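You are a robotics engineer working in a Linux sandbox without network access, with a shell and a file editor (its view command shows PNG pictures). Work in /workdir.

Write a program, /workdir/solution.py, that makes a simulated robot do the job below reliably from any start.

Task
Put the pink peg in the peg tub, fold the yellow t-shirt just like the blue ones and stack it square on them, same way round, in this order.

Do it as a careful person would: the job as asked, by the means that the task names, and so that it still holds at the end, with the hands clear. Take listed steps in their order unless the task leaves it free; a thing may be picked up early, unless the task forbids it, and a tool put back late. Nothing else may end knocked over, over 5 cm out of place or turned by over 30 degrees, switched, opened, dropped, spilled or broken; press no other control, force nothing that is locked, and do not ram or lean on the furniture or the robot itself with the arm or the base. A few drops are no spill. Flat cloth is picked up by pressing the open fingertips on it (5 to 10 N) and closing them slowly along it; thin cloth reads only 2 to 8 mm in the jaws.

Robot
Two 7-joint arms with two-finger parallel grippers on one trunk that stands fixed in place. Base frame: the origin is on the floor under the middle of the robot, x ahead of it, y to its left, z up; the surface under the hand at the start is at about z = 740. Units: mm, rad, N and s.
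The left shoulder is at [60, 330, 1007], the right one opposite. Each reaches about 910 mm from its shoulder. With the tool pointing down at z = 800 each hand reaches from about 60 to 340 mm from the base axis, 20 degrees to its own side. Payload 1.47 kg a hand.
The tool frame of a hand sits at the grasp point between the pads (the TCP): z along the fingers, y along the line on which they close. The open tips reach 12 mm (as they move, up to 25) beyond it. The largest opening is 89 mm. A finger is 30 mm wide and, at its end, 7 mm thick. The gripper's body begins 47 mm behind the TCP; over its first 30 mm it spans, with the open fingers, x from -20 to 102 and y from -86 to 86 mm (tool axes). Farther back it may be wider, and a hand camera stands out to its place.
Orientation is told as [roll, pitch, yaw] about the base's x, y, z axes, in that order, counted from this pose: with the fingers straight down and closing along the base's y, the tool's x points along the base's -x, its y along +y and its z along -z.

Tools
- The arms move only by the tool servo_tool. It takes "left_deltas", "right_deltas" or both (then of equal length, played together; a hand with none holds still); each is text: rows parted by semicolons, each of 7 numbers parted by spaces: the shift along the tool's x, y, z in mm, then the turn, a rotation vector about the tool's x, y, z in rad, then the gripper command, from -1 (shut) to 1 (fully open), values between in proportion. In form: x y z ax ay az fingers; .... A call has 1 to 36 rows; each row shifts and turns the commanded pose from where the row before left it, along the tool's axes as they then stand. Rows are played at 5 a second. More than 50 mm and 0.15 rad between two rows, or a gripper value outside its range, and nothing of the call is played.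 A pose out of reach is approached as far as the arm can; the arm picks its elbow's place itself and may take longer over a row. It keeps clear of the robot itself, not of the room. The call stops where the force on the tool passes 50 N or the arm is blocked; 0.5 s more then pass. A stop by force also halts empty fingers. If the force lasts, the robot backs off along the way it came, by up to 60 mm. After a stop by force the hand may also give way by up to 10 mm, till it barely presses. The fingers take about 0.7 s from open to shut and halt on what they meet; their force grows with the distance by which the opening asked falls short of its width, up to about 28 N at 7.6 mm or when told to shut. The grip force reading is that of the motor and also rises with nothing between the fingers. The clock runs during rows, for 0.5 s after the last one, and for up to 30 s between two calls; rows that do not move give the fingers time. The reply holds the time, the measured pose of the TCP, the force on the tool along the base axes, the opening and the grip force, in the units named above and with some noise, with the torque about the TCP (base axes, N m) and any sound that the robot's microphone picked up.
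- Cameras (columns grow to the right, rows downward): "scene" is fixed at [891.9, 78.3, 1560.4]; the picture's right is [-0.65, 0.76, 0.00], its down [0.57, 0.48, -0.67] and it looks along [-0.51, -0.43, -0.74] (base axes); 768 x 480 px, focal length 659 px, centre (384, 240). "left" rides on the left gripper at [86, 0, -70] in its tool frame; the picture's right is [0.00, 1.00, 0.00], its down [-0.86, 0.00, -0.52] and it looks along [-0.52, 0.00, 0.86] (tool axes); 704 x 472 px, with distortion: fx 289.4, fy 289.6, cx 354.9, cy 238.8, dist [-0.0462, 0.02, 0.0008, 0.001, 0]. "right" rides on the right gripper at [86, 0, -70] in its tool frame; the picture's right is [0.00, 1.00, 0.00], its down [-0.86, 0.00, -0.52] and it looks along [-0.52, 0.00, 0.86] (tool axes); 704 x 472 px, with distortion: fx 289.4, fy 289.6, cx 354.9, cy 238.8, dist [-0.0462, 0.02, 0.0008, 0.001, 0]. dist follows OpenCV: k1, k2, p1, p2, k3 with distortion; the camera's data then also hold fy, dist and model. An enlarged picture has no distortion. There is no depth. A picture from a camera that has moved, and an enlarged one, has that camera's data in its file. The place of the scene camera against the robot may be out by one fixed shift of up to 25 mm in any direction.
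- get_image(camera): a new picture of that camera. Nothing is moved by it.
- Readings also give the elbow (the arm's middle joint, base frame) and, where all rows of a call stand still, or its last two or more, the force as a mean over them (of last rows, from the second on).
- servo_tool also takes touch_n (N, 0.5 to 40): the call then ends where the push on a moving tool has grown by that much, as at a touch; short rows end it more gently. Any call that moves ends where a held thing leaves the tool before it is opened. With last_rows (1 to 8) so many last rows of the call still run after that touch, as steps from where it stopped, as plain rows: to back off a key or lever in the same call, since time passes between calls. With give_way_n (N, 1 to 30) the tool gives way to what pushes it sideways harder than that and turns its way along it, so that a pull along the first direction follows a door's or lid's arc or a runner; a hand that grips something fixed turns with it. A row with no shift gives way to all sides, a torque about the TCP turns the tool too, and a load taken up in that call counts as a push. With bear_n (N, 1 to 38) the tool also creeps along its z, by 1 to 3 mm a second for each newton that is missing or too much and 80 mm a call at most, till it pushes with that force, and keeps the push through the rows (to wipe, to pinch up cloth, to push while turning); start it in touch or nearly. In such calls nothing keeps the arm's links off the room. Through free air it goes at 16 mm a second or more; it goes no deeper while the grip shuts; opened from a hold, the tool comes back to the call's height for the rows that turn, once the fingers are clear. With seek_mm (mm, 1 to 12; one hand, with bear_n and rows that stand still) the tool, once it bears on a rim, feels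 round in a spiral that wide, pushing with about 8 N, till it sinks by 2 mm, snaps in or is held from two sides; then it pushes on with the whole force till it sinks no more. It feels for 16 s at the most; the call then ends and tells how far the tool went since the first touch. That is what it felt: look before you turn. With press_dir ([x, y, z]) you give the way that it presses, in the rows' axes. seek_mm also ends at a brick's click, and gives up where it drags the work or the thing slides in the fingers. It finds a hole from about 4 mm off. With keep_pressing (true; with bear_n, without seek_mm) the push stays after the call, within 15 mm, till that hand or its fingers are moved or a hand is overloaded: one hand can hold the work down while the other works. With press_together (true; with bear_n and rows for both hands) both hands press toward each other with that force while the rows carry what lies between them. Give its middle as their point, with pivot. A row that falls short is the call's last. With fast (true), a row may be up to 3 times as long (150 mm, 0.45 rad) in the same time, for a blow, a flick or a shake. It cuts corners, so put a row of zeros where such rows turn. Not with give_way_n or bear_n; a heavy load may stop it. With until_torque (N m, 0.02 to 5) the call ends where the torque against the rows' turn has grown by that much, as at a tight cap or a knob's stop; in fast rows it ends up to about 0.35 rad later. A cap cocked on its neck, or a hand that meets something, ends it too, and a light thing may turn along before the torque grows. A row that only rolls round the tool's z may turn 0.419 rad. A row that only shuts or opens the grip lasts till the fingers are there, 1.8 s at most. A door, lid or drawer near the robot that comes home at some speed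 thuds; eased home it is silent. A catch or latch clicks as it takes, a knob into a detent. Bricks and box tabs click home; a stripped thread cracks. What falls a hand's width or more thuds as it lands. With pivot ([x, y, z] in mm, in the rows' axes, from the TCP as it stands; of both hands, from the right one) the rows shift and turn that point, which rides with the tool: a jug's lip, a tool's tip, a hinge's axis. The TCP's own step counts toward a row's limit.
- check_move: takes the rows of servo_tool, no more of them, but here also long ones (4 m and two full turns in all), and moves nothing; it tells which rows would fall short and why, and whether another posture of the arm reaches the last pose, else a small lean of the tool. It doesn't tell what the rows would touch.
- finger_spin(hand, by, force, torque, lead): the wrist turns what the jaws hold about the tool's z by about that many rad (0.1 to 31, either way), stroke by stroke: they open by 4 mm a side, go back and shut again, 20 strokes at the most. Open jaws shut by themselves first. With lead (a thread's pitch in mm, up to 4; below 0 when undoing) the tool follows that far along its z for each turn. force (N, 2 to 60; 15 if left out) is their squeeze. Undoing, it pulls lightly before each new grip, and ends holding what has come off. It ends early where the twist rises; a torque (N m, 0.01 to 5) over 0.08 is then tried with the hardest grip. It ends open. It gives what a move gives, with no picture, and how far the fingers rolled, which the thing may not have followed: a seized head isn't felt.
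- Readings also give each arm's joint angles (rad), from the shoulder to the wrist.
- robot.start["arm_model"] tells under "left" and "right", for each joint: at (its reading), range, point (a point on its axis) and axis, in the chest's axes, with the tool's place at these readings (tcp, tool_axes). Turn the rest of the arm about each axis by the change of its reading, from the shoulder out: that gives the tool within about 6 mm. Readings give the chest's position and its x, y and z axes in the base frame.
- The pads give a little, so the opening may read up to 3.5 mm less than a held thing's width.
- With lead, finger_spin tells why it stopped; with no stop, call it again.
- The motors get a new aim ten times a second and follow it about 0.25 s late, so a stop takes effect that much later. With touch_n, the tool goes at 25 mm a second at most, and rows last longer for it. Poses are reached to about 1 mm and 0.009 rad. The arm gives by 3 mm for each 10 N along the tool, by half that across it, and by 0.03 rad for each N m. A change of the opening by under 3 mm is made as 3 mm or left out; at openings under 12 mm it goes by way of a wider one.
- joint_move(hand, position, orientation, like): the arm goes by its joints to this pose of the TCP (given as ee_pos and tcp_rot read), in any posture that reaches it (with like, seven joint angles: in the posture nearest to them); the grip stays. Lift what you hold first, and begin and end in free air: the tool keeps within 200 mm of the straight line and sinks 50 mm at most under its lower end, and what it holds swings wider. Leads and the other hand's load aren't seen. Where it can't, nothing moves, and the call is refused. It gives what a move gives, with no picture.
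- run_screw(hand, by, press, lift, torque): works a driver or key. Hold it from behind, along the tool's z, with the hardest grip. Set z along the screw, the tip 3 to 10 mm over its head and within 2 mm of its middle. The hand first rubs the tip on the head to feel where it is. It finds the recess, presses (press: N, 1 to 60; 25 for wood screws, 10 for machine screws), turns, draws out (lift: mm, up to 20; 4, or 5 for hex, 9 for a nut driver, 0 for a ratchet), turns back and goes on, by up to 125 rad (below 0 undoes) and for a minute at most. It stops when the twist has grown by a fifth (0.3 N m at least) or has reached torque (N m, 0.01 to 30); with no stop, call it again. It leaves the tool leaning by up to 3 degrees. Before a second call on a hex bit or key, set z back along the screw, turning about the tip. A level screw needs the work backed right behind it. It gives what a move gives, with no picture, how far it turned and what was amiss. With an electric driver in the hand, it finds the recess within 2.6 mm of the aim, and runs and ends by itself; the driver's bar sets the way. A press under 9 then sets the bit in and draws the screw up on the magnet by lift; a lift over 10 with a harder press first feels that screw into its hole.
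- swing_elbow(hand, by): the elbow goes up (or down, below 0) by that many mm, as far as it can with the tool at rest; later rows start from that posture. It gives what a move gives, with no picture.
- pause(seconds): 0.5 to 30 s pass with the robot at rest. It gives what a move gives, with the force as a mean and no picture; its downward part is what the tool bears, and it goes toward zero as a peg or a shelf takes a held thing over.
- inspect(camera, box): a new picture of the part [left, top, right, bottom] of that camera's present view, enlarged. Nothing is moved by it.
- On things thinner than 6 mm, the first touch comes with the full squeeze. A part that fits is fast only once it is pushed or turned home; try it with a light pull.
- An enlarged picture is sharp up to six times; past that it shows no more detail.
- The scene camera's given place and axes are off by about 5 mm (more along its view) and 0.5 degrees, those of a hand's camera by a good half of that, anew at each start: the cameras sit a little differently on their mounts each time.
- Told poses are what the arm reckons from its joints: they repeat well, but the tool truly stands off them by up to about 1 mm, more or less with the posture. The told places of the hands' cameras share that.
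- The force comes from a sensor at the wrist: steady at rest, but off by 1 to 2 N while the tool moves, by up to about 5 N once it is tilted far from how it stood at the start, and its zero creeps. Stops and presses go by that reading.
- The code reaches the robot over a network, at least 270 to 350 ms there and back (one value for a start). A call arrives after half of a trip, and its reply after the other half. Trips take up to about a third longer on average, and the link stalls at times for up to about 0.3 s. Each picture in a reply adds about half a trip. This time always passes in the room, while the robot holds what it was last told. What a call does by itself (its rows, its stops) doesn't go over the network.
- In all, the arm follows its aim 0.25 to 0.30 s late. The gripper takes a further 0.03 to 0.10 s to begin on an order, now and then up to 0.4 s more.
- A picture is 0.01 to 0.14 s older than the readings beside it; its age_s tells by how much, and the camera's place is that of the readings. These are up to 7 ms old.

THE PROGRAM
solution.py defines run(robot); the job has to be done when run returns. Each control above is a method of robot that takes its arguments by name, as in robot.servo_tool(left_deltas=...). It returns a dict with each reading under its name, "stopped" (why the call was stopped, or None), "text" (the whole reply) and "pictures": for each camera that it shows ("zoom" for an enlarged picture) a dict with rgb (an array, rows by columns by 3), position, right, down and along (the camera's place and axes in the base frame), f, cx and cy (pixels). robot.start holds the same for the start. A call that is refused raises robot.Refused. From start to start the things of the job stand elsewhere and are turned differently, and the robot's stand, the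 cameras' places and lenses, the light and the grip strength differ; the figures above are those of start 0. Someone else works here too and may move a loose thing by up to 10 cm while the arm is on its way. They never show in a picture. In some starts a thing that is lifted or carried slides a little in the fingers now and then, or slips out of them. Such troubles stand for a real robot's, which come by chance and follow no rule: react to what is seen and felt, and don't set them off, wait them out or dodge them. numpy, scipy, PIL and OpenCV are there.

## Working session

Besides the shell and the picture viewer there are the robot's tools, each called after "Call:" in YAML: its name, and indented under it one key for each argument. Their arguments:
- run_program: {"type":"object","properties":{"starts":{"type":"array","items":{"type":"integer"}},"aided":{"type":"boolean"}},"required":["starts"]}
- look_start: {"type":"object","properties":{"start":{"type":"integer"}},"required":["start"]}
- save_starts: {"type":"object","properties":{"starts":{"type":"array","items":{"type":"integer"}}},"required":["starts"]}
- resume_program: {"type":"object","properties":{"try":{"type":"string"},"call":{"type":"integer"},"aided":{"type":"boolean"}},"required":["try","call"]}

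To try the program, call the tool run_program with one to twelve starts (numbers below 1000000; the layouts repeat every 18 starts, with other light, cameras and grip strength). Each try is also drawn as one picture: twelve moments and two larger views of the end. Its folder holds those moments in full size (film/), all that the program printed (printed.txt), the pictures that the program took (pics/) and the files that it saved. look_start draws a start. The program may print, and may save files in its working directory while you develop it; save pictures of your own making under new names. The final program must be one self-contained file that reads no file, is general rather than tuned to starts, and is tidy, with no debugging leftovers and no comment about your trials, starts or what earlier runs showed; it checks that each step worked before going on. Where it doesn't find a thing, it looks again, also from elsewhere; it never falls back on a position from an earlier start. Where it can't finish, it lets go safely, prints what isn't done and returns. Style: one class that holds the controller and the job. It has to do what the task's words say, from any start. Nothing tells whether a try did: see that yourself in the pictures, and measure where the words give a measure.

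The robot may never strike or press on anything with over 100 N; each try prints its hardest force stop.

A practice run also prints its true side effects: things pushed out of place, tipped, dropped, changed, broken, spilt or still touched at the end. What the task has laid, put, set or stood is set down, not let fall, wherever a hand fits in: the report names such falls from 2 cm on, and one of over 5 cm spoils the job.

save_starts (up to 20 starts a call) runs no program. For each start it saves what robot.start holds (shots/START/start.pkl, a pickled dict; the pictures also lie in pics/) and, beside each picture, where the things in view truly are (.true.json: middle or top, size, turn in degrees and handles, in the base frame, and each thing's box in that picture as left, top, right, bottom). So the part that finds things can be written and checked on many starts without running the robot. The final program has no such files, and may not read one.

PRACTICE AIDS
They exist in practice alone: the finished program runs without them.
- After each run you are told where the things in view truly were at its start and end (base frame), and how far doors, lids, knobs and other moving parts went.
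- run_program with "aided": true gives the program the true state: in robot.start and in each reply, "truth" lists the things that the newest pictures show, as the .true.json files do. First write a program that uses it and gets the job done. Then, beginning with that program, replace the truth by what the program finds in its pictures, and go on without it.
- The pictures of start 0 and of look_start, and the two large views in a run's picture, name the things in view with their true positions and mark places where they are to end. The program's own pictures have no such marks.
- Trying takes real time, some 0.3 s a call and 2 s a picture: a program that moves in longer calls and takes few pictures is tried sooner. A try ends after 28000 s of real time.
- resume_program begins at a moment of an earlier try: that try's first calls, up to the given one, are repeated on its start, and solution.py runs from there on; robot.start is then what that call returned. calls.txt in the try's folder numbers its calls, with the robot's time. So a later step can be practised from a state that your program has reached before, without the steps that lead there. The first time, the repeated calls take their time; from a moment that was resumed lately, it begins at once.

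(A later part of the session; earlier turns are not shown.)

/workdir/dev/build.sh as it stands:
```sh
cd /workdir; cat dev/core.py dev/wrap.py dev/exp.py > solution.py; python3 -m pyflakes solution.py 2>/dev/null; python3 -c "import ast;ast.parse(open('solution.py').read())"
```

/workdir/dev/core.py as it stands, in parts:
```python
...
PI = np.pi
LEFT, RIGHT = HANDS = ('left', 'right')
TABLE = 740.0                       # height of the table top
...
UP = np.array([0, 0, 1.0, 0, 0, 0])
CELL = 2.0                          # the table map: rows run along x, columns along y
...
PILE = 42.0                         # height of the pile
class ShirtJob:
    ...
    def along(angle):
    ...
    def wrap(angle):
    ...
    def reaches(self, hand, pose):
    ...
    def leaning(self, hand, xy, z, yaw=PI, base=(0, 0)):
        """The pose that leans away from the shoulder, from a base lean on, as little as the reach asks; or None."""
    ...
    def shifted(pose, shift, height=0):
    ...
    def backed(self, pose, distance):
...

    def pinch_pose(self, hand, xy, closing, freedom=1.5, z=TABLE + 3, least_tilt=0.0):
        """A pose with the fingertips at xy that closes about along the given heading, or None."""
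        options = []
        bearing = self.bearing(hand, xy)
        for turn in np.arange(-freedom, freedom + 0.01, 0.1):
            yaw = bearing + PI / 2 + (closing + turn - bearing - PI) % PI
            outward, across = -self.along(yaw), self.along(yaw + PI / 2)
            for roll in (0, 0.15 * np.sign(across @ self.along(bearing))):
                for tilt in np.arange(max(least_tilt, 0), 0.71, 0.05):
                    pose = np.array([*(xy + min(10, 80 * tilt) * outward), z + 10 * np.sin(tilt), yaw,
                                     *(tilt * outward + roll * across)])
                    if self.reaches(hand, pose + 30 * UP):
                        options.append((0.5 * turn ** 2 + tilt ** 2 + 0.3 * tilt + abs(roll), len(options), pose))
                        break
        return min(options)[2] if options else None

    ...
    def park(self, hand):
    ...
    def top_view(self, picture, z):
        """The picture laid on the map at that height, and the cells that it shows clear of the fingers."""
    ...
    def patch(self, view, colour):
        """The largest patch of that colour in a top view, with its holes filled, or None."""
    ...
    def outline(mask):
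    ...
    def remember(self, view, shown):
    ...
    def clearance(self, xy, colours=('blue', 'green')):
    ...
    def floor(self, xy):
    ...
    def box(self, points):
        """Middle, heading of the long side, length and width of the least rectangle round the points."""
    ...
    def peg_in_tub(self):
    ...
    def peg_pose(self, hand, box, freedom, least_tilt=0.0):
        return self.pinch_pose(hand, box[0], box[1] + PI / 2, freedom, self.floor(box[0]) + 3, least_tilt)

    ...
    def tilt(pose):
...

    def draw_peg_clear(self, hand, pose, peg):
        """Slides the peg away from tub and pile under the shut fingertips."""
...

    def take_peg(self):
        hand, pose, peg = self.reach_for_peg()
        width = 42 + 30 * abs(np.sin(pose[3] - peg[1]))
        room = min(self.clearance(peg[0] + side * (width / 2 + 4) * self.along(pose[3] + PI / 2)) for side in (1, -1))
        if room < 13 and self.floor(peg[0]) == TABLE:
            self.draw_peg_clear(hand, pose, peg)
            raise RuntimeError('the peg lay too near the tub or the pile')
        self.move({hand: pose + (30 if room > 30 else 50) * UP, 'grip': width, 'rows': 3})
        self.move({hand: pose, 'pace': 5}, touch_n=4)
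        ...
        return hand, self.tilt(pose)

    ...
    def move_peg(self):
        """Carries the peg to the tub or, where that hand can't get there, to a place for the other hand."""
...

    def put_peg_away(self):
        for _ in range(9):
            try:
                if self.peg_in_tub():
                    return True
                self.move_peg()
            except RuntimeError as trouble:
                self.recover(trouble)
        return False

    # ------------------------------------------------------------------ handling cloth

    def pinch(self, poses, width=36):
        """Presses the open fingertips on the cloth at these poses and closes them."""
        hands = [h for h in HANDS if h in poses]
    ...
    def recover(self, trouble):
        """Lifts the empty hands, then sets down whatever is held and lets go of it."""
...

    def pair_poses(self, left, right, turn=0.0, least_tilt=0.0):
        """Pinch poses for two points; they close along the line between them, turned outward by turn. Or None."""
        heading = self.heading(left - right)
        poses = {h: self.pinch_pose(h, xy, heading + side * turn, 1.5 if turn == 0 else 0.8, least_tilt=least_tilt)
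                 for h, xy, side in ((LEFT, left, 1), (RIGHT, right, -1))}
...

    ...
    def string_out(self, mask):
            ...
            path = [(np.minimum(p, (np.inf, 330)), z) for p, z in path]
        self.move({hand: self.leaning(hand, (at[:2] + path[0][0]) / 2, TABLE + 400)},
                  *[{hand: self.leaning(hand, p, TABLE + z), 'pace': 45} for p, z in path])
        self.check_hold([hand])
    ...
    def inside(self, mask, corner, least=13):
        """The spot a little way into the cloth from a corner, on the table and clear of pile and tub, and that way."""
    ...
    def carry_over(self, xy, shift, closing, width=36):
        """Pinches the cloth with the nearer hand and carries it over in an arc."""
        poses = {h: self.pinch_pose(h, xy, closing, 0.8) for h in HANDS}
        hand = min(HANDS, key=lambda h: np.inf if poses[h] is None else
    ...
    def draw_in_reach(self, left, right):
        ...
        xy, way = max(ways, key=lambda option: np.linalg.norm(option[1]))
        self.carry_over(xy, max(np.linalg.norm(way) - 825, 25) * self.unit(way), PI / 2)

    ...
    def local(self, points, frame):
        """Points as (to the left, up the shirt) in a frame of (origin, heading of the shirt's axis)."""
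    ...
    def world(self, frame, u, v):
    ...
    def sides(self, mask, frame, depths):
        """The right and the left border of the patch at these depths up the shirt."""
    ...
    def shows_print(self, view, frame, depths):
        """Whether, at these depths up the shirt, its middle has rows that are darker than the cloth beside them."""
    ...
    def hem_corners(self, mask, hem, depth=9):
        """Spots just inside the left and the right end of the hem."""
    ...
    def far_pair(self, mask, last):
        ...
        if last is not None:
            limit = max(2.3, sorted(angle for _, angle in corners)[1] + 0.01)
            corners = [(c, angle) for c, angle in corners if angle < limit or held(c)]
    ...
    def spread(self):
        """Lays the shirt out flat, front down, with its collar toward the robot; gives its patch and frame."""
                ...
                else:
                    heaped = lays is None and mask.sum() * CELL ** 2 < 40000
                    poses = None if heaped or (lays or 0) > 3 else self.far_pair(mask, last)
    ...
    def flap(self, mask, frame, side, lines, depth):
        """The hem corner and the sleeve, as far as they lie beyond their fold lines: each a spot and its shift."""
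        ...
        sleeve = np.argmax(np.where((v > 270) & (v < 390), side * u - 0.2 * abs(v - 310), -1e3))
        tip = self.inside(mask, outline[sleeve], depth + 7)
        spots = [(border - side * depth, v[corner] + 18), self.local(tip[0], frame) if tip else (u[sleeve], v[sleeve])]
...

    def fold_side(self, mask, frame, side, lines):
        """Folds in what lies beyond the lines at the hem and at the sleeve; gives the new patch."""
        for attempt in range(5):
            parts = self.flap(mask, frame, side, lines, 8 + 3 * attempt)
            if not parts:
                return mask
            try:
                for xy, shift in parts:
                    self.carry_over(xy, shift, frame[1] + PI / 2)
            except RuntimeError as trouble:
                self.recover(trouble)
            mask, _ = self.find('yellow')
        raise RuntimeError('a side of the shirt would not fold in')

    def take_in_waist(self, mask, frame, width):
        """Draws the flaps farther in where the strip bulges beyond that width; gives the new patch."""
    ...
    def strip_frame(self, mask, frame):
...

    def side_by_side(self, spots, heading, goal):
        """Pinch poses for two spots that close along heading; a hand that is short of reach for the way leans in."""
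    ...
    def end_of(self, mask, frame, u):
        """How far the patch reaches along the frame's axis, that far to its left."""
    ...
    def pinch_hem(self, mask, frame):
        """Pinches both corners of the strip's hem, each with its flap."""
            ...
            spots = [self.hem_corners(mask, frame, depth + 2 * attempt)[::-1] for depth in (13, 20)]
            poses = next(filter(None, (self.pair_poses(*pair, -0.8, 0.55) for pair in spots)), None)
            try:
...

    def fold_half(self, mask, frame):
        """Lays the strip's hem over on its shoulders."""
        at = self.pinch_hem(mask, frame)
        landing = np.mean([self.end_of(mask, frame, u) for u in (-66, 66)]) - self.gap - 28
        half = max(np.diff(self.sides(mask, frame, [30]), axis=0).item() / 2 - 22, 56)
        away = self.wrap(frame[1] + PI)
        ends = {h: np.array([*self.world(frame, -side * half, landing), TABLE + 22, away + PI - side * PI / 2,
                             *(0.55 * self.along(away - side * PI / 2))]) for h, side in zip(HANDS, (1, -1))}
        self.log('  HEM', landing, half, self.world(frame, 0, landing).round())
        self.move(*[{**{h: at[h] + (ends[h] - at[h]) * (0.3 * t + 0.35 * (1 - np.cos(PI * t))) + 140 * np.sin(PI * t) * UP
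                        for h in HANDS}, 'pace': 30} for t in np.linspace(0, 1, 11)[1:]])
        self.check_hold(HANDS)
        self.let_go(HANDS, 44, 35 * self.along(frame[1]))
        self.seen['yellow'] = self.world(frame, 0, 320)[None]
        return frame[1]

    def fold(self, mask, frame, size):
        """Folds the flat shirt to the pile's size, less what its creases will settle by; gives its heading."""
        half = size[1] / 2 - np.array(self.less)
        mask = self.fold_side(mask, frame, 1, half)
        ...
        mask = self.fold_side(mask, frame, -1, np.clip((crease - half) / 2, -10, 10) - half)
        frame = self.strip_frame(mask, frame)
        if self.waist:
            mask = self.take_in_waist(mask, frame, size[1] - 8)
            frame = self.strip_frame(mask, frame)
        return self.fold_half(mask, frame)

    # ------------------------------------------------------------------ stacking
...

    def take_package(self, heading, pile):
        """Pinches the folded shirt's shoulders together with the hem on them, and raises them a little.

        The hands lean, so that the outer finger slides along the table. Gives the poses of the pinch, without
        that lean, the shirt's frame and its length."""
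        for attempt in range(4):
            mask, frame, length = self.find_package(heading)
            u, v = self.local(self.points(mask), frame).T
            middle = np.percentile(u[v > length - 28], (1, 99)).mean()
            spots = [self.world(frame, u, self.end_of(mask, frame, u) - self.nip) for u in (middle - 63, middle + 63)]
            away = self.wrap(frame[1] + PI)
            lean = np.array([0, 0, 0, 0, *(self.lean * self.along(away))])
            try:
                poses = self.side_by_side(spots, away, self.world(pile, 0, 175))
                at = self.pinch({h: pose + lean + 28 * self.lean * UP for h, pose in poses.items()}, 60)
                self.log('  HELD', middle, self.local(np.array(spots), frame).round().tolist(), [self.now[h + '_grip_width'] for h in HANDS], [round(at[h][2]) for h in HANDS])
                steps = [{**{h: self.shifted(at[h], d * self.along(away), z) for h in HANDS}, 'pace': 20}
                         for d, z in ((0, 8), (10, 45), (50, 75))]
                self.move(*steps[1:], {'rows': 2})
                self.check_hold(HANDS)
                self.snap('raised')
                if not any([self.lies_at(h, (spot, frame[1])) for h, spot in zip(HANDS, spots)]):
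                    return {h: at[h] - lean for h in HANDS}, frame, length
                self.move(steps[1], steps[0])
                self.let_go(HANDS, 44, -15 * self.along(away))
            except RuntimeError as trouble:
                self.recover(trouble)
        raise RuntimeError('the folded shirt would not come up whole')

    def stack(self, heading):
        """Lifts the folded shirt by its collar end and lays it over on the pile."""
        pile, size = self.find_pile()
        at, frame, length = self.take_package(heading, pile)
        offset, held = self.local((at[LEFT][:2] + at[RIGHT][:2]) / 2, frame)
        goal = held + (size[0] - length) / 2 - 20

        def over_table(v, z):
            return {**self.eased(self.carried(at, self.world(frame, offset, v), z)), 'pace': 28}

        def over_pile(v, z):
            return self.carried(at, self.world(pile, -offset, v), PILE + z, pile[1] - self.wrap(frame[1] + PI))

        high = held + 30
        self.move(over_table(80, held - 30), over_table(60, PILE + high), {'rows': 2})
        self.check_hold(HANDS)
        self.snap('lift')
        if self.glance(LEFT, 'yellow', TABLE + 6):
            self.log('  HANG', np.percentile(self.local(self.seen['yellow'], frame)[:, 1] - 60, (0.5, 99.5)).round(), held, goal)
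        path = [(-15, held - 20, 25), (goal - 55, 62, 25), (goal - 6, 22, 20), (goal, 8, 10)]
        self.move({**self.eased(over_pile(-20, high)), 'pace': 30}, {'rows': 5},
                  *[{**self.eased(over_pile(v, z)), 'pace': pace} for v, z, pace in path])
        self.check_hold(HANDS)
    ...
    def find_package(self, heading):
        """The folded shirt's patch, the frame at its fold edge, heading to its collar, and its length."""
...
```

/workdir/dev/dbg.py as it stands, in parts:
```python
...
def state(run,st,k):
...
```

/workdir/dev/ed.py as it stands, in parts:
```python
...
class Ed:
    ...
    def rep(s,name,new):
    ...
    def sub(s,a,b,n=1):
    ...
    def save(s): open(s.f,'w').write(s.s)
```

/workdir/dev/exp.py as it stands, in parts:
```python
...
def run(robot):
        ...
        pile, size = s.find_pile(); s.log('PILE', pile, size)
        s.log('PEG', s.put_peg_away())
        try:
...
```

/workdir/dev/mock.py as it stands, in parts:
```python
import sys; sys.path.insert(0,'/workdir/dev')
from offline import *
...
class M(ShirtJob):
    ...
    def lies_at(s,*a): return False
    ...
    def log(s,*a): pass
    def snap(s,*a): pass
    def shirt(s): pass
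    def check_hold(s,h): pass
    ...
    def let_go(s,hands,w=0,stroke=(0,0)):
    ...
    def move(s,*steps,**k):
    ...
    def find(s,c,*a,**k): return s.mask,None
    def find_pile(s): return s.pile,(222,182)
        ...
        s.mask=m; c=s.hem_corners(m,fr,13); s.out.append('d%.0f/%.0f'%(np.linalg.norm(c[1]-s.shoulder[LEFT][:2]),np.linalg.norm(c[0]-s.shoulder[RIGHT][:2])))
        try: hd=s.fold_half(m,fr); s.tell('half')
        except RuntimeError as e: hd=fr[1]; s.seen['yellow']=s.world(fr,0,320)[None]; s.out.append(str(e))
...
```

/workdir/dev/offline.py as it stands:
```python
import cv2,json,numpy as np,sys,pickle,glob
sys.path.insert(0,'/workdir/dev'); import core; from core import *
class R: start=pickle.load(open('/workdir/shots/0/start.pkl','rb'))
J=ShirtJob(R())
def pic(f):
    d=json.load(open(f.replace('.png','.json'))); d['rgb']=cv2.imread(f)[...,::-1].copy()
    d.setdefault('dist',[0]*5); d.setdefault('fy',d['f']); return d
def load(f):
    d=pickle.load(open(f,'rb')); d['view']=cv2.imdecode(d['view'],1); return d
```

```bash
cd /workdir; cat dev/ed.py dev/mock.py; cat > /tmp/e1.py <<'EOF'
import sys; sys.path.insert(0,'/workdir/dev')
from ed import Ed
e=Ed()
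e.rep('carried','''    def moved(self, pose, xy, height, turn):
        """The pose, brought to xy, raised and turned."""
        spin = np.stack([self.along(turn), self.along(turn + PI / 2)], 1)
        return np.array([*xy, pose[2] + height, pose[3] + turn, *(spin @ pose[4:])])
''')
e.sub("z=TABLE + 3, least_tilt=0.0):\n        \"\"\"A pose with the fingertips","z=TABLE + 3, tilts=(0, 0.7)):\n        \"\"\"A pose with the fingertips")
e.sub("np.arange(max(least_tilt, 0), 0.71, 0.05)","np.arange(max(tilts[0], 0), tilts[1] + 0.01, 0.05)")
e.sub("self.floor(box[0]) + 3, least_tilt)","self.floor(box[0]) + 3, (least_tilt, 0.7))")
e.sub("def pair_poses(self, left, right, turn=0.0, least_tilt=0.0):","def pair_poses(self, left, right, turn=0.0, tilts=(0, 0.7)):")
e.sub("1.5 if turn == 0 else 0.8, least_tilt=least_tilt)","1.5 if turn == 0 else 0.8, tilts=tilts)")
e.sub("self.pair_poses(*pair, -0.8, 0.55)","self.pair_poses(*pair, -0.8, (0.55, 0.85))")
e.sub("self.pinch_pose(h, xy, closing, 0.8) for h","self.pinch_pose(h, xy, closing, 0.8, tilts=(0, 0.85)) for h")
e.sub("limit = max(2.3, sorted(angle for _, angle in corners)[1] + 0.01)","limit = max(2.3, min([angle for c, angle in corners if not held(c)], default=0) + 0.05)")
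e.sub("mask.sum() * CELL ** 2 < 40000","mask.sum() * CELL ** 2 < 50000")
e.sub("""        self.move({hand: self.leaning(hand, (at[:2] + path[0][0]) / 2, TABLE + 400)},
""","""        self.move({hand: at + 300 * UP}, {hand: self.leaning(hand, (at[:2] + path[0][0]) / 2, TABLE + 440)},
""")
e.rep('draw_peg_clear','''    def in_tub(self, xy):
        return self.clearance(xy, ['green']) < 2 * CELL

    def room(self, xy, in_tub):
        """How far xy is from the pile and from the tub's wall, on that side of the wall."""
        rim = cv2.convexHull(self.seen['green'].astype(np.float32))
        return cv2.pointPolygonTest(rim, (float(xy[0]), float(xy[1])), True) if in_tub else self.clearance(xy)

    def draw_peg_clear(self, hand, pose, peg):
        """Slides the peg away from the tub's wall and the pile, under the shut fingertips."""
        in_tub = self.in_tub(peg[0])
        ways = [(25 if in_tub else 55) * self.along(angle) for angle in np.arange(0, 2 * PI, PI / 8)]
        way = max(ways, key=lambda way: self.room(peg[0] + way / 2, in_tub) + self.room(peg[0] + way, in_tub))
        self.move({hand: pose + 55 * UP, 'grip': 0, 'rows': 4})
        self.move({hand: pose, 'pace': 4}, touch_n=3)
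        if self.pose(hand)[2] < pose[2] + 24:
            self.move({hand: self.shifted(self.pose(hand), way), 'pace': 8}, bear_n=3)
        self.move({hand: self.backed(self.pose(hand) + 30 * UP, 120)})
''')
e.sub("""        width = 42 + 30 * abs(np.sin(pose[3] - peg[1]))
        room = min(self.clearance(peg[0] + side * (width / 2 + 4) * self.along(pose[3] + PI / 2)) for side in (1, -1))
        if room < 13 and self.floor(peg[0]) == TABLE:
""","""        in_tub = self.in_tub(peg[0])
        width = (32 if in_tub else 42) + 30 * abs(np.sin(pose[3] - peg[1]))
        finger = (width / 2 + 4) * self.along(pose[3] + PI / 2)
        room = min(self.room(peg[0] + finger, in_tub), self.room(peg[0] - finger, in_tub))
        if room < 13 and self.floor(peg[0]) == TABLE:
""")
e.sub("pose + (30 if room > 30 else 50) * UP","pose + (30 if room > 30 and not in_tub else 50) * UP")
e.sub("the peg lay too near the tub or the pile","the peg lay too near the tub\\'s wall or the pile")
e.rep('put_peg_away','''    def put_peg_away(self):
        """Sets the peg down in the tub; one that has fallen into it is taken up and set down anew."""
        fallen = False
        for attempt in range(10):
            try:
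                if self.peg_in_tub() and (not fallen or attempt == 9):
                    return
                fallen = True
                self.move_peg()
                fallen = False
            except RuntimeError as trouble:
                self.recover(trouble)
        raise RuntimeError('the peg would not go into the tub')
''')
e.rep('fold_side','''    def fold_side(self, mask, frame, side, lines):
        """Folds in what lies beyond the lines, first at the hem, then at the sleeve; gives the new patch."""
        depth = 8
        for _ in range(7):
            parts = self.flap(mask, frame, side, lines, depth)
            if not parts:
                return mask
            try:
                self.carry_over(*parts[0], frame[1] + PI / 2)
            except RuntimeError as trouble:
                depth += 3
                self.recover(trouble)
            mask, _ = self.find('yellow')
        raise RuntimeError('a side of the shirt would not fold in')
''')
e.sub("self.inside(mask, outline[sleeve], depth + 7)","self.inside(mask, outline[sleeve], depth + 9)")
e.rep('side_by_side','''    def side_by_side(self, spots, heading, goals):
        """Pinch poses that close along heading and lean inward, more so where the hand's goal is far from it."""
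        poses = {}
        for hand, side, spot, goal in zip(HANDS, (1, -1), spots, goals):
            inward = self.along(heading - side * PI / 2)
            pose = np.array([*(spot + 4 * inward), TABLE + 6, heading + PI + side * (PI / 2 - 0.1), *(0.14 * inward)])
            if not all(self.reaches(hand, self.moved(pose, xy, 30, 0)) for xy in (spot, goal)):
                pose = np.array([*(spot + 10 * inward), TABLE + 7, heading + PI - side * PI / 2, *(0.45 * inward)])
            poses[hand] = pose
        return poses
''')
e.rep('fold_half','''    def fold_half(self, mask, frame):
        """Lays the strip's hem over on its shoulders, each corner to its mirror image; gives the strip's heading."""
        at = self.pinch_hem(mask, frame)
        held = self.local(np.array([at[h][:2] for h in HANDS]), frame)
        landing = np.mean([self.end_of(mask, frame, u) for u in (-66, 66)]) - self.gap - 28 + held[:, 1].mean()
        half = max(np.diff(self.sides(mask, frame, [30]), axis=0).item() / 2 - 22, 56)
        away = self.wrap(frame[1] + PI)
        ends = {h: np.array([*self.world(frame, held[:, 0].mean() - side * half, landing - v), TABLE + 22,
                             away + PI - side * PI / 2, *(0.55 * self.along(away - side * PI / 2))])
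                for h, side, v in zip(HANDS, (1, -1), held[:, 1])}
        self.log('  HEM', landing, half, held.round().tolist())
        arc = [(0.3 * t + 0.35 * (1 - np.cos(PI * t)), 140 * np.sin(PI * t)) for t in np.linspace(0, 1, 11)[1:]]
        self.move(*[{**{h: at[h] + (ends[h] - at[h]) * share + z * UP for h in HANDS}, 'pace': 30} for share, z in arc])
        self.check_hold(HANDS)
        self.let_go(HANDS, 44, 35 * self.along(frame[1]))
        self.seen['yellow'] = self.world(frame, 0, 320)[None]
        return frame[1]
''')
e.sub("half = size[1] / 2 - np.array(self.less)","half = size[1] / 2 - np.array([15, 10])")
e.sub("""        frame = self.strip_frame(mask, frame)
        if self.waist:
            mask = self.take_in_waist(mask, frame, size[1] - 8)
            frame = self.strip_frame(mask, frame)
        return self.fold_half(mask, frame)
""","""        frame = self.strip_frame(mask, frame)
        mask = self.take_in_waist(mask, frame, size[1] - 10)
        return self.fold_half(mask, self.strip_frame(mask, frame))
""")
e.rep('eased','''    def shortfall(self, hand, pose):
        """The least shift along y, toward the hand's own side, with which it reaches the pose."""
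        for shift in np.arange(0, 151, 3) * (1 if hand == LEFT else -1):
            nearer = self.leaning(hand, pose[:2] + (0, shift), pose[2], pose[3], pose[4:])
            if nearer is not None and self.tilt(nearer) < 1.15:
                return shift
        raise RuntimeError(f'the {hand} hand does not reach the pile')
''')
e.rep('take_package','''    def take_package(self, heading, pile):
        """Pinches the folded shirt's shoulders together with the hem on them, and raises them a little.

        The hands lean, so that the outer finger slides along the table. Gives the poses, without that lean,
        that hold the shirt taut where it lay, the frame at its fold, heading away from its collar, and its length."""
        for _ in range(4):
            mask, frame, length = self.find_package(heading)
            u, v = self.local(self.points(mask), frame).T
            middle = np.percentile(u[v > length - 28], (1, 99)).mean()
            spots = [self.world(frame, u, self.end_of(mask, frame, u) - self.nip) for u in middle + np.array(self.hold)]
            away = (frame[0], self.wrap(frame[1] + PI))
            forward = self.along(away[1])
            poses = self.side_by_side(spots, away[1], [self.world(pile, u, 175) for u in (63, -63)])
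            try:
                at = self.pinch({h: pose + (0, 0, 8, 0, *(0.3 * forward)) for h, pose in poses.items()}, 60)
                self.log('  HELD', middle, self.local(np.array(spots), frame).round().tolist(), [self.now[h + '_grip_width'] for h in HANDS], [round(at[h][2]) for h in HANDS])
                steps = [{**{h: self.shifted(at[h], d * forward, z) for h in HANDS}, 'pace': 20}
                         for d, z in ((0, 8), (10, 45), (50, 75))]
                self.move(*steps[1:], {'rows': 2})
                self.check_hold(HANDS)
                if not any([self.lies_at(h, (spot, frame[1])) for h, spot in zip(HANDS, spots)]):
                    for hand, side in zip(HANDS, (1, -1)):
                        u, v = self.local(poses[hand][:2], away)[0] + 2 * side, self.local(at[hand][:2], away)[1]
                        poses[hand][:3] = *self.world(away, u, v), at[hand][2]
                    return poses, away, length
                self.move(steps[1], steps[0])
                self.let_go(HANDS, 44, -15 * forward)
            except RuntimeError as trouble:
                self.recover(trouble)
        raise RuntimeError('the folded shirt would not come up whole')

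    def lay_on_pile(self, steps, stroke):
        """Follows these pairs of poses; a hand that can't reach on opens, and the other one ends the work."""
        hands = list(HANDS)
        while steps:
            rows = []
            for poses in steps:
                shifts = {h: self.shortfall(h, poses[h]) for h in HANDS}
                far = max(HANDS, key=lambda h: abs(shifts[h]))
                if far in hands and abs(shifts[far]) > 15:
                    break
                rows.append({h: self.shifted(poses[h], (0, shifts[far if far in hands else h])) for h in HANDS})
            steps = steps[len(rows):]
            self.move(*[{**row, 'pace': 25} for row in rows], {'rows': 1}, hands=HANDS)
            self.check_hold(hands)
            if steps:
                hands.remove(far)
                self.move({'grip': 30}, hands=[far])
        self.snap('down')
        self.let_go(HANDS, 44, stroke)
        if len(hands) == 1 and self.iron:
            start = self.moved(poses[hands[0]], poses[far][:2] - 1.5 * stroke, 4, 0)
            self.park(far)
            self.move({hands[0]: start + 60 * UP}, {hands[0]: start, 'pace': 15})
            self.let_go(hands, 44, 2.5 * stroke)
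''')
e.rep('stack','''    def stack(self, heading):
        """Lifts the folded shirt by its collar end and lays it over on the pile; gives the pile."""
        pile, size = self.find_pile()
        at, frame, length = self.take_package(heading, pile)
        spots = {h: self.local(at[h][:2], frame) for h in HANDS}
        held = -np.mean([v for _, v in spots.values()])
        goal = held + (size[0] - length) / 2 - 16

        def over(base, v, z, laid=0.0):
            """Each hand keeps its own distance from the fold: in height while the shirt hangs, ahead once it is laid."""
            return {h: self.moved(at[h], self.world(base, u, v - laid * (own + held)), z - (1 - laid) * (own + held),
                                  base[1] - frame[1]) for h, (u, own) in spots.items()}

        high = PILE + held + 30
        self.move({**over(frame, -80, held - 30), 'pace': 28}, {**over(frame, -60, high), 'pace': 28}, {'rows': 2})
        self.check_hold(HANDS)
        self.snap('lift')
        self.move({**over(pile, -20, high), 'pace': 30}, {'rows': 5})
        path = [(-15, held - 20), (goal - 115, 108), (goal - 85, 85), (goal - 55, 62), (goal - 6, 22), (goal, 8)]
        self.lay_on_pile([over(pile, v, PILE + z, 1 - z / held) for v, z in path], self.stroke * self.along(pile[1]))
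        return pile, size
''')
e.rep('survey','''    def faults(self, mask, frame, size):
        """What keeps the patch from being a rectangle of that length and width, laid on from the frame's origin."""
        points = self.points(mask)
        middle, heading, length, width = self.box(points)
        u, v = self.local(points, frame).T
        ends = np.percentile(self.local(points, (middle, heading)), (0, 4, 96, 100), axis=0)
        excess = {'it is not of the size of the others': np.abs((np.ptp(v), np.ptp(u)) - np.array(size)).max() - 22,
                  'its edges are off': np.abs([u.min() + size[1] / 2, u.max() - size[1] / 2, v.min(), v.max() - size[0]]).max() - 21,
                  'a part of it sticks out': np.diff(ends, axis=0)[::2].max() - 21,
                  'it is not square': max(0.85 - len(points) * CELL ** 2 / (length * width), abs(np.sin(2 * (heading - frame[1]))) - 0.26)}
        self.log('  FAULTS', np.round(list(excess.values()), 2), 'fill', round(len(points) * 4 / length / width, 2))
        return [fault for fault, amount in excess.items() if amount > 0]

    def check_package(self, heading, size):
        mask, frame, _ = self.find_package(heading)
        faults = self.faults(mask, (self.world(frame, 0, -2), frame[1]), np.add(size, (10, 8)))
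        if faults:
            raise RuntimeError('the shirt is folded, but ' + ' and '.join(faults))

    def check_stack(self, pile, size):
        mask, view = self.find('yellow', TABLE + PILE + 13, near=self.world(pile, 0, size[0] / 2))
        faults = self.faults(mask, pile, size) + ['its chest is not on top'] * (not self.shows_print(view, pile, (0, 110)))
        if faults:
            raise RuntimeError('the shirt is on the pile, but ' + ' and '.join(faults))

    def put_shirt_away(self):
        """Spreads, folds and stacks the shirt; begins anew where the outcome is not neat."""
        _, size = self.find_pile()
        for remaining in reversed(range(self.attempts)):
            try:
                heading = self.fold(*self.spread(), size)
                if remaining:
                    self.check_package(heading, size)
                return self.check_stack(*self.stack(heading))
            except RuntimeError as trouble:
                if not remaining:
                    raise
                self.recover(trouble)

    def survey(self):
        for hand in HANDS:
            self.remember(*self.top_view(self.now['pictures'][hand], TABLE + 4))
        for hand in sorted(HANDS, key=lambda h: -abs(self.pose(h)[1])):
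            self.park(hand)
        self.find('green', TABLE + 20)
        self.find('blue', TABLE + 25)

    def do_job(self):
        steps = [(self.survey, 'finding the things'), (self.put_peg_away, 'putting the peg in the tub'),
                 (self.put_shirt_away, 'folding and stacking the shirt'),
                 (self.put_peg_away, 'seeing that the peg is still in the tub')]
        try:
            while steps:
                steps[0][0]()
                steps.pop(0)
        except RuntimeError as trouble:
            self.recover(trouble)
            print('not done:', '; '.join(words for _, words in steps))
        try:
            for hand in HANDS:
                self.park(hand)
        except RuntimeError as trouble:
            print('not done: parking the hands;', trouble)
''')
e.save()
EOF
python3 /tmp/e1.py && python3 -c "import sys; sys.path.insert(0,'dev'); import core"
```

```text
import re
class Ed:
    def __init__(s,f='/workdir/dev/core.py'): s.f=f; s.s=open(f).read()
    def span(s,name):
        m=re.search(r'    def %s\(.*?(?=\n    def |\n    @static|\n    # -----|\n\ndef |\Z)'%name,s.s,re.S); assert m,name
        return m.start(),m.end()
    def rep(s,name,new):
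        a,b=s.span(name); s.s=s.s[:a]+(new.strip('\n')+'\n' if new.strip() else '')+s.s[b+(0 if new.strip() else 1):]
    def sub(s,a,b,n=1):
        assert s.s.count(a)==n or n==0 and a in s.s,(a,s.s.count(a)); s.s=s.s.replace(a,b)
    def save(s): open(s.f,'w').write(s.s)
import sys; sys.path.insert(0,'/workdir/dev')
from offline import *
import traceback
PILES={0:(484,-549),1:(483,-333),3:(482,-207),4:(483,-433),5:(533,-183),6:(533,-83),7:(542,-285),8:(583,-283),10:(561,-300),11:(483,-133),15:(531,23),16:(482,-33)}
EDGE={5:375,6:375,7:375,15:375,8:425}
class M(ShirtJob):
    waist=0; gap=20; lean=0.38; nip=26; stroke=35
    def lies_at(s,*a): return False
    def __init__(s,lay):
        super().__init__(R()); s.at={h:ShirtJob.pose(s,h) for h in HANDS}; s.edge=EDGE.get(lay,325)+8; s.out=[]
        c=np.array(PILES[lay],float); s.pile=(c-(111,0),0.02)
        s.seen['blue']=s.points(s.poly(s.pile,[(-91,0),(91,0),(91,222),(-91,222)]))
        s.seen['green']=s.points(s.poly(s.pile,[(-122,252),(-2,252),(-2,336),(-122,336)]))
    def poly(s,fr,pts):
        m=np.zeros((len(MAP_X),len(MAP_Y)),np.uint8)
        q=np.array([(s.world(fr,*p)-(MAP_X[0],MAP_Y[0]))/CELL for p in pts])[:,::-1].round().astype(np.int32)
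        return cv2.fillPoly(m,[q],1)
    def pose(s,h): return s.at[h].copy()
    def log(s,*a): pass
    def snap(s,*a): pass
    def shirt(s): pass
    def check_hold(s,h): pass
    now={'left_grip_width':5,'right_grip_width':5}
    def let_go(s,hands,w=0,stroke=(0,0)):
        ShirtJob.let_go(s,hands,w,stroke)
        if len(hands)==1 and w==44: s.out.append('solo %s'%s.at[hands[0]][:3].round())
    def swing(s,h,p): s.at[h]=s.within_reach(h,p)
    def move(s,*steps,**k):
        for st in steps:
            for h in HANDS:
                if h in st:
                    p=s.at[h]=s.within_reach(h,st[h]); s.worst[h]=max(s.worst[h],s.tilt(p) if p[2]<860 else 0)
                    s.low=max(s.low,(s.lifted_clear(p,s.floor(p[:2]))-p)[2])
    def tell(s,name):
        s.out.append('%s %.2f/%.2f low%.0f'%(name,s.worst[LEFT],s.worst[RIGHT],s.low)); s.worst=dict.fromkeys(HANDS,0); s.low=0
    worst=None; low=0
    def glance(s,h,c,z):
        mid=(s.at[LEFT][:2]+s.at[RIGHT][:2])/2; s.seen[c]=s.points(s.poly((mid,s.head),[(-90,0),(90,0),(90,255),(-90,255)])); return 1
    def find(s,c,*a,**k): return s.mask,None
    def find_pile(s): return s.pile,(222,182)
if __name__=='__main__':
  for lay in PILES:
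    s=M(lay); s.worst=dict.fromkeys(HANDS,0)
    try:
        pl=s.shirt_place(); s.head=pl[1]; s.out.append('y%.0f th%.2f'%(pl[0][1],pl[1]))
        s.lay_away(290,{LEFT:0.1,RIGHT:PI-0.1}) if lay%2 else s.lay_away(290,{LEFT:PI-0.1,RIGHT:0.1}); s.tell('lay')
        fr=(s.world(pl,0,LENGTH),pl[1]+PI)
        half=[(156,0),(156,270),(200,250),(245,345),(155,405),(55,430),(50,442)]
        m=s.poly(fr,half+[(-u,v) for u,v in half[::-1]])
        for side in (1,-1):
            for xy,shift in s.flap(m,fr,side,(side*84,)*2,8):
                s.carry_over(xy,shift,fr[1]+PI/2)
        s.tell('sides')
        half=[(90,0),(90,418),(55,430),(50,442)]
        m=s.poly(fr,half+[(-u,v) for u,v in half[::-1]])
        s.mask=m; c=s.hem_corners(m,fr,13); s.out.append('d%.0f/%.0f'%(np.linalg.norm(c[1]-s.shoulder[LEFT][:2]),np.linalg.norm(c[0]-s.shoulder[RIGHT][:2])))
        try: hd=s.fold_half(m,fr); s.tell('half')
        except RuntimeError as e: hd=fr[1]; s.seen['yellow']=s.world(fr,0,320)[None]; s.out.append(str(e))
        s.mask=s.poly((s.seen['yellow'][0],hd),[(-92,-110),(92,-110),(92,110),(-92,110)])
        s.stack(hd); s.tell('stack')
    except Exception as e: s.out.append('FAIL '+traceback.format_exc().split('\n')[-2]+' in '+traceback.extract_tb(e.__traceback__)[1].name)
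    print(lay,' | '.join(s.out))
```

```bash
cd /workdir; sed -i 's/    waist=0; gap=20; lean=0.38; nip=26; stroke=35/    gap=27; nip=29; stroke=35; hold=(-63,63); iron=1/; s/            for xy,shift in s.flap(m,fr,side,(side\*84,)\*2,8):/            for xy,shift in s.flap(m,fr,side,(side*80,)*2,8):/' dev/mock.py; python3 dev/mock.py; python3 - <<'EOF'
import sys,re; sys.path.insert(0,'/workdir/dev')
from dbg import *
J.log=lambda *a: print('     ',*a)
run='026'
for st in '94 124 121 93 137 91 95 96 123 90'.split():
    log=open(f'/workdir/runs/{run}_start{st}/log.txt').read()
    ks=sorted(int(f[-6:-4]) for f in glob.glob(f'/workdir/runs/{run}_start{st}/v*.pkl'))
    x,y,h,L,W=map(float,re.search(r'PILE \(array\(\[\s*([-\d.]+)\s*,\s*([-\d.]+)\s*\]\), np.float64\(([-\d.e]+)\)\) \(([\d.]+), ([\d.]+)',log).groups())
    px,py,ph=map(float,re.findall(r'PACKAGE \[\s*([-\d.]+)\s+([-\d.]+)\s*\] ([-\d.]+)',log)[-1])
    print(st)
    d,view,mask=state(run,int(st),ks[-2]); fr=(np.array([px,py]),ph); J.faults(mask,(J.world(fr,0,-2),ph),(L+10,W+8))
    d,view,mask=state(run,int(st),ks[-1]); J.faults(mask,(np.array([x,y]),h),(L,W))
    shade=cv2.GaussianBlur(view[...,1].astype(np.float32),(0,0),1); frame=(np.array([x,y]),h)
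    print('       print',J.shows_print(view,frame,(0,110)),J.shows_print(view,frame,(10,110)),J.shows_print(view,frame,(15,130)))
EOF
```

```text
0 y0 th0.00 | lay 0.10/0.10 low0 | sides 0.20/0.20 low0 | d741/742 | half 0.55/0.55 low0 | solo [ 583. -508.  973.] | stack 0.97/0.33 low0
1 y32 th0.00 | lay 0.05/0.10 low0 | sides 0.15/0.29 low0 | d731/753 | half 0.55/0.55 low0 | stack 0.54/0.33 low0
3 y158 th0.00 | lay 0.00/0.30 low0 | sides 0.25/0.00 low0 | d702/810 | half 0.55/0.55 low0 | stack 0.33/0.33 low0
4 y0 th0.00 | lay 0.10/0.10 low0 | sides 0.20/0.20 low0 | d741/742 | half 0.55/0.55 low0 | stack 0.91/0.33 low0
5 y182 th-0.25 | lay 0.40/0.25 low0 | sides 0.40/0.62 low0 | d791/806 | half 0.55/0.55 low0 | stack 0.33/0.33 low0
6 y282 th-0.30 | lay 0.35/0.35 low0 | sides 0.40/0.00 low0 | d776/839 | half 0.55/0.65 low0 | stack 0.33/0.33 low0
7 y80 th-0.05 | lay 0.25/0.35 low0 | sides 0.35/0.59 low0 | d779/810 | half 0.55/0.55 low0 | stack 0.54/0.33 low0
8 y82 th-0.10 | lay 0.55/0.50 low0 | sides 0.70/0.92 low0 | d836/847 | half 0.70/0.75 low0 | stack 0.65/0.33 low0
10 y66 th0.00 | lay 0.05/0.15 low0 | sides 0.10/0.34 low0 | d721/767 | half 0.55/0.55 low0 | stack 0.61/0.33 low0
11 y232 th-0.15 | lay 0.10/0.25 low0 | sides 0.20/0.00 low0 | d719/812 | half 0.55/0.55 low0 | stack 0.33/0.33 low0
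15 y388 th-0.30 | lay 0.40/0.60 low0 | sides 0.40/0.00 low0 | d769/896 | the hem would not be pinched | stack 0.33/0.33 low0
16 y332 th-0.30 | lay 0.15/0.25 low0 | sides 0.15/0.00 low0 | d721/823 | half 0.55/0.55 low0 | stack 0.33/0.33 low0
94
        FAULTS [-11.55 -15.07  -1.    -0.05] fill 0.9
        FAULTS [-12.5  -10.76  -5.    -0.06] fill 0.91
       print True True True
124
        FAULTS [-14.6  -12.02  -1.05  -0.05] fill 0.9
        FAULTS [-8.13 -3.58 -6.38 -0.1 ] fill 0.95
       print True False False
121
        FAULTS [-12.97 -12.59  -1.93  -0.02] fill 0.87
        FAULTS [-19.48  -8.12  -7.    -0.05] fill 0.9
       print True True True
93
        FAULTS [-19.21 -16.93   0.82  -0.02] fill 0.87
        FAULTS [-10.   -11.    -5.    -0.03] fill 0.88
       print True True True
137
        FAULTS [ -4.37 -10.52   5.72  -0.02] fill 0.87
        FAULTS [ 9.1   0.3  -5.52 -0.04] fill 0.89
       print True True True
91
        FAULTS [-15.11 -17.09  -0.92  -0.04] fill 0.89
        FAULTS [ 4.18 -2.05 -0.89  0.13] fill 0.87
       print True True False
95
        FAULTS [-12.99 -15.86  -0.55  -0.  ] fill 0.85
        FAULTS [ -5.14 -12.03  -5.    -0.04] fill 0.89
       print True True True
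96
        FAULTS [-10.71 -13.22   1.36  -0.04] fill 0.89
        FAULTS [10.08  4.62 -0.78  0.  ] fill 0.89
       print False False True
123
        FAULTS [ -1.6  -10.29   4.1    0.  ] fill 0.85
        FAULTS [9.48 6.72 2.88 0.01] fill 0.84
       print True True True
90
        FAULTS [ -9.92 -10.59   1.76  -0.03] fill 0.88
        FAULTS [16.53 11.95  2.76  0.14] fill 0.84
       print True True True
```

```bash
cd /workdir; cat > /tmp/e2.py <<'EOF'
import sys; sys.path.insert(0,'/workdir/dev')
from ed import Ed
e=Ed()
e.sub("""        at = self.pinch_hem(mask, frame)
        held = self.local(np.array([at[h][:2] for h in HANDS]), frame)
        landing = np.mean([self.end_of(mask, frame, u) for u in (-66, 66)]) - self.gap - 28 + held[:, 1].mean()
""","""        held = self.local(np.array(self.hem_corners(mask, frame)[::-1]), frame)
        landing = np.mean([self.end_of(mask, frame, u) for u in (-66, 66)]) - self.gap - 28 + held[:, 1].mean()
""")
e.sub("""        self.log('  HEM', landing, half, held.round().tolist())
""","""        self.log('  HEM', landing, half, held.round().tolist())
        at = self.pinch_hem(mask, frame)
""")
e.sub("np.linalg.norm(way) - 825, 25","np.linalg.norm(way) - 850, 25")
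e.sub("def faults(self, mask, frame, size):","def faults(self, mask, frame, size, jut=12):")
e.sub("np.diff(ends, axis=0)[::2].max() - 21","np.diff(ends, axis=0)[::2].max() - 9 - jut")
e.sub("np.add(size, (10, 8)))","np.add(size, (10, 8)), 17)")
e.sub("0.85 - len(points)","0.84 - len(points)")
e.sub("""        mask, view = self.find('yellow', TABLE + PILE + 13, near=self.world(pile, 0, size[0] / 2))
        faults = self.faults(mask, pile, size) + ['its chest is not on top'] * (not self.shows_print(view, pile, (0, 110)))
""","""        mask, _ = self.find('yellow', TABLE + PILE + 13, near=self.world(pile, 0, size[0] / 2))
        faults = self.faults(mask, pile, size)
""")
e.sub("self.carry_over(*parts[0], frame[1] + PI / 2)","self.carry_over(*parts[self.order], frame[1] + PI / 2)")
e.save()
EOF
python3 /tmp/e2.py; cat > dev/exp.py <<'EOF'
STARTS = [126, 144, 141, 134, 136, 61, 132, 127, 130, 131, 139, 143]
class Exp(Dev):
    cycles = 10; attempts = 2; gap = 27; nip = 29; hold = (-63, 63)
    def spread(s):
        flat = super().spread(); s.log('FLAT', s.n, flat[1]); return flat
    def find_pile(s):
        p = super().find_pile(); s.log('PILE', *p); return p
    def check_stack(s, pile, size):
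        try: super().check_stack(pile, size)
        finally: s.log('RESULT', s.shirt()); s.snap('end', [*s.world(pile, 0, 115), 790])
        if s.pat:
            h = RIGHT if pile[0][1] < -60 else LEFT
            for u, v in [(-45, 22), (45, 22), (0, 110)]:
                q = s.leaning(h, s.world(pile, u, v), TABLE + PILE + 5)
                s.move({h: q + 70 * UP, 'grip': 50}); s.move({h: q, 'pace': 5}, touch_n=10); s.move({'rows': 5}, {h: q + 70 * UP}, hands=[h])
            s.faults(s.find('yellow', TABLE + PILE + 13)[0], pile, size); s.log('PATTED', s.shirt()); s.snap('pat', [*s.world(pile, 0, 115), 790])
def run(robot):
    s = Exp(robot); k = STARTS.index(s.start)
    s.order = -(k % 2); s.stroke = [35, 50][k // 2 % 2]; s.iron = k == 0; s.pat = k % 3 == 2
    s.log('VARIANT order', s.order, 'stroke', s.stroke, 'iron', s.iron, 'pat', s.pat)
    try:
        s.do_job()
    except Exception:
        s.log('CRASH', traceback.format_exc())
EOF
python3 dev/mock.py | cut -c1-150 | head -3; cp dev/core.py dev/core_027.py; sh dev/build.sh; python3 -m pyflakes solution.py 2>/dev/null | head
```

```text
0 y0 th0.00 | lay 0.10/0.10 low0 | sides 0.20/0.20 low0 | d741/742 | half 0.55/0.55 low0 | solo [ 583. -508.  973.] | stack 0.97/0.33 low0
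1 y32 th0.00 | lay 0.05/0.10 low0 | sides 0.15/0.29 low0 | d731/753 | half 0.55/0.55 low0 | stack 0.54/0.33 low0
3 y158 th0.00 | lay 0.00/0.30 low0 | sides 0.25/0.00 low0 | d702/810 | half 0.55/0.55 low0 | stack 0.33/0.33 low0
```

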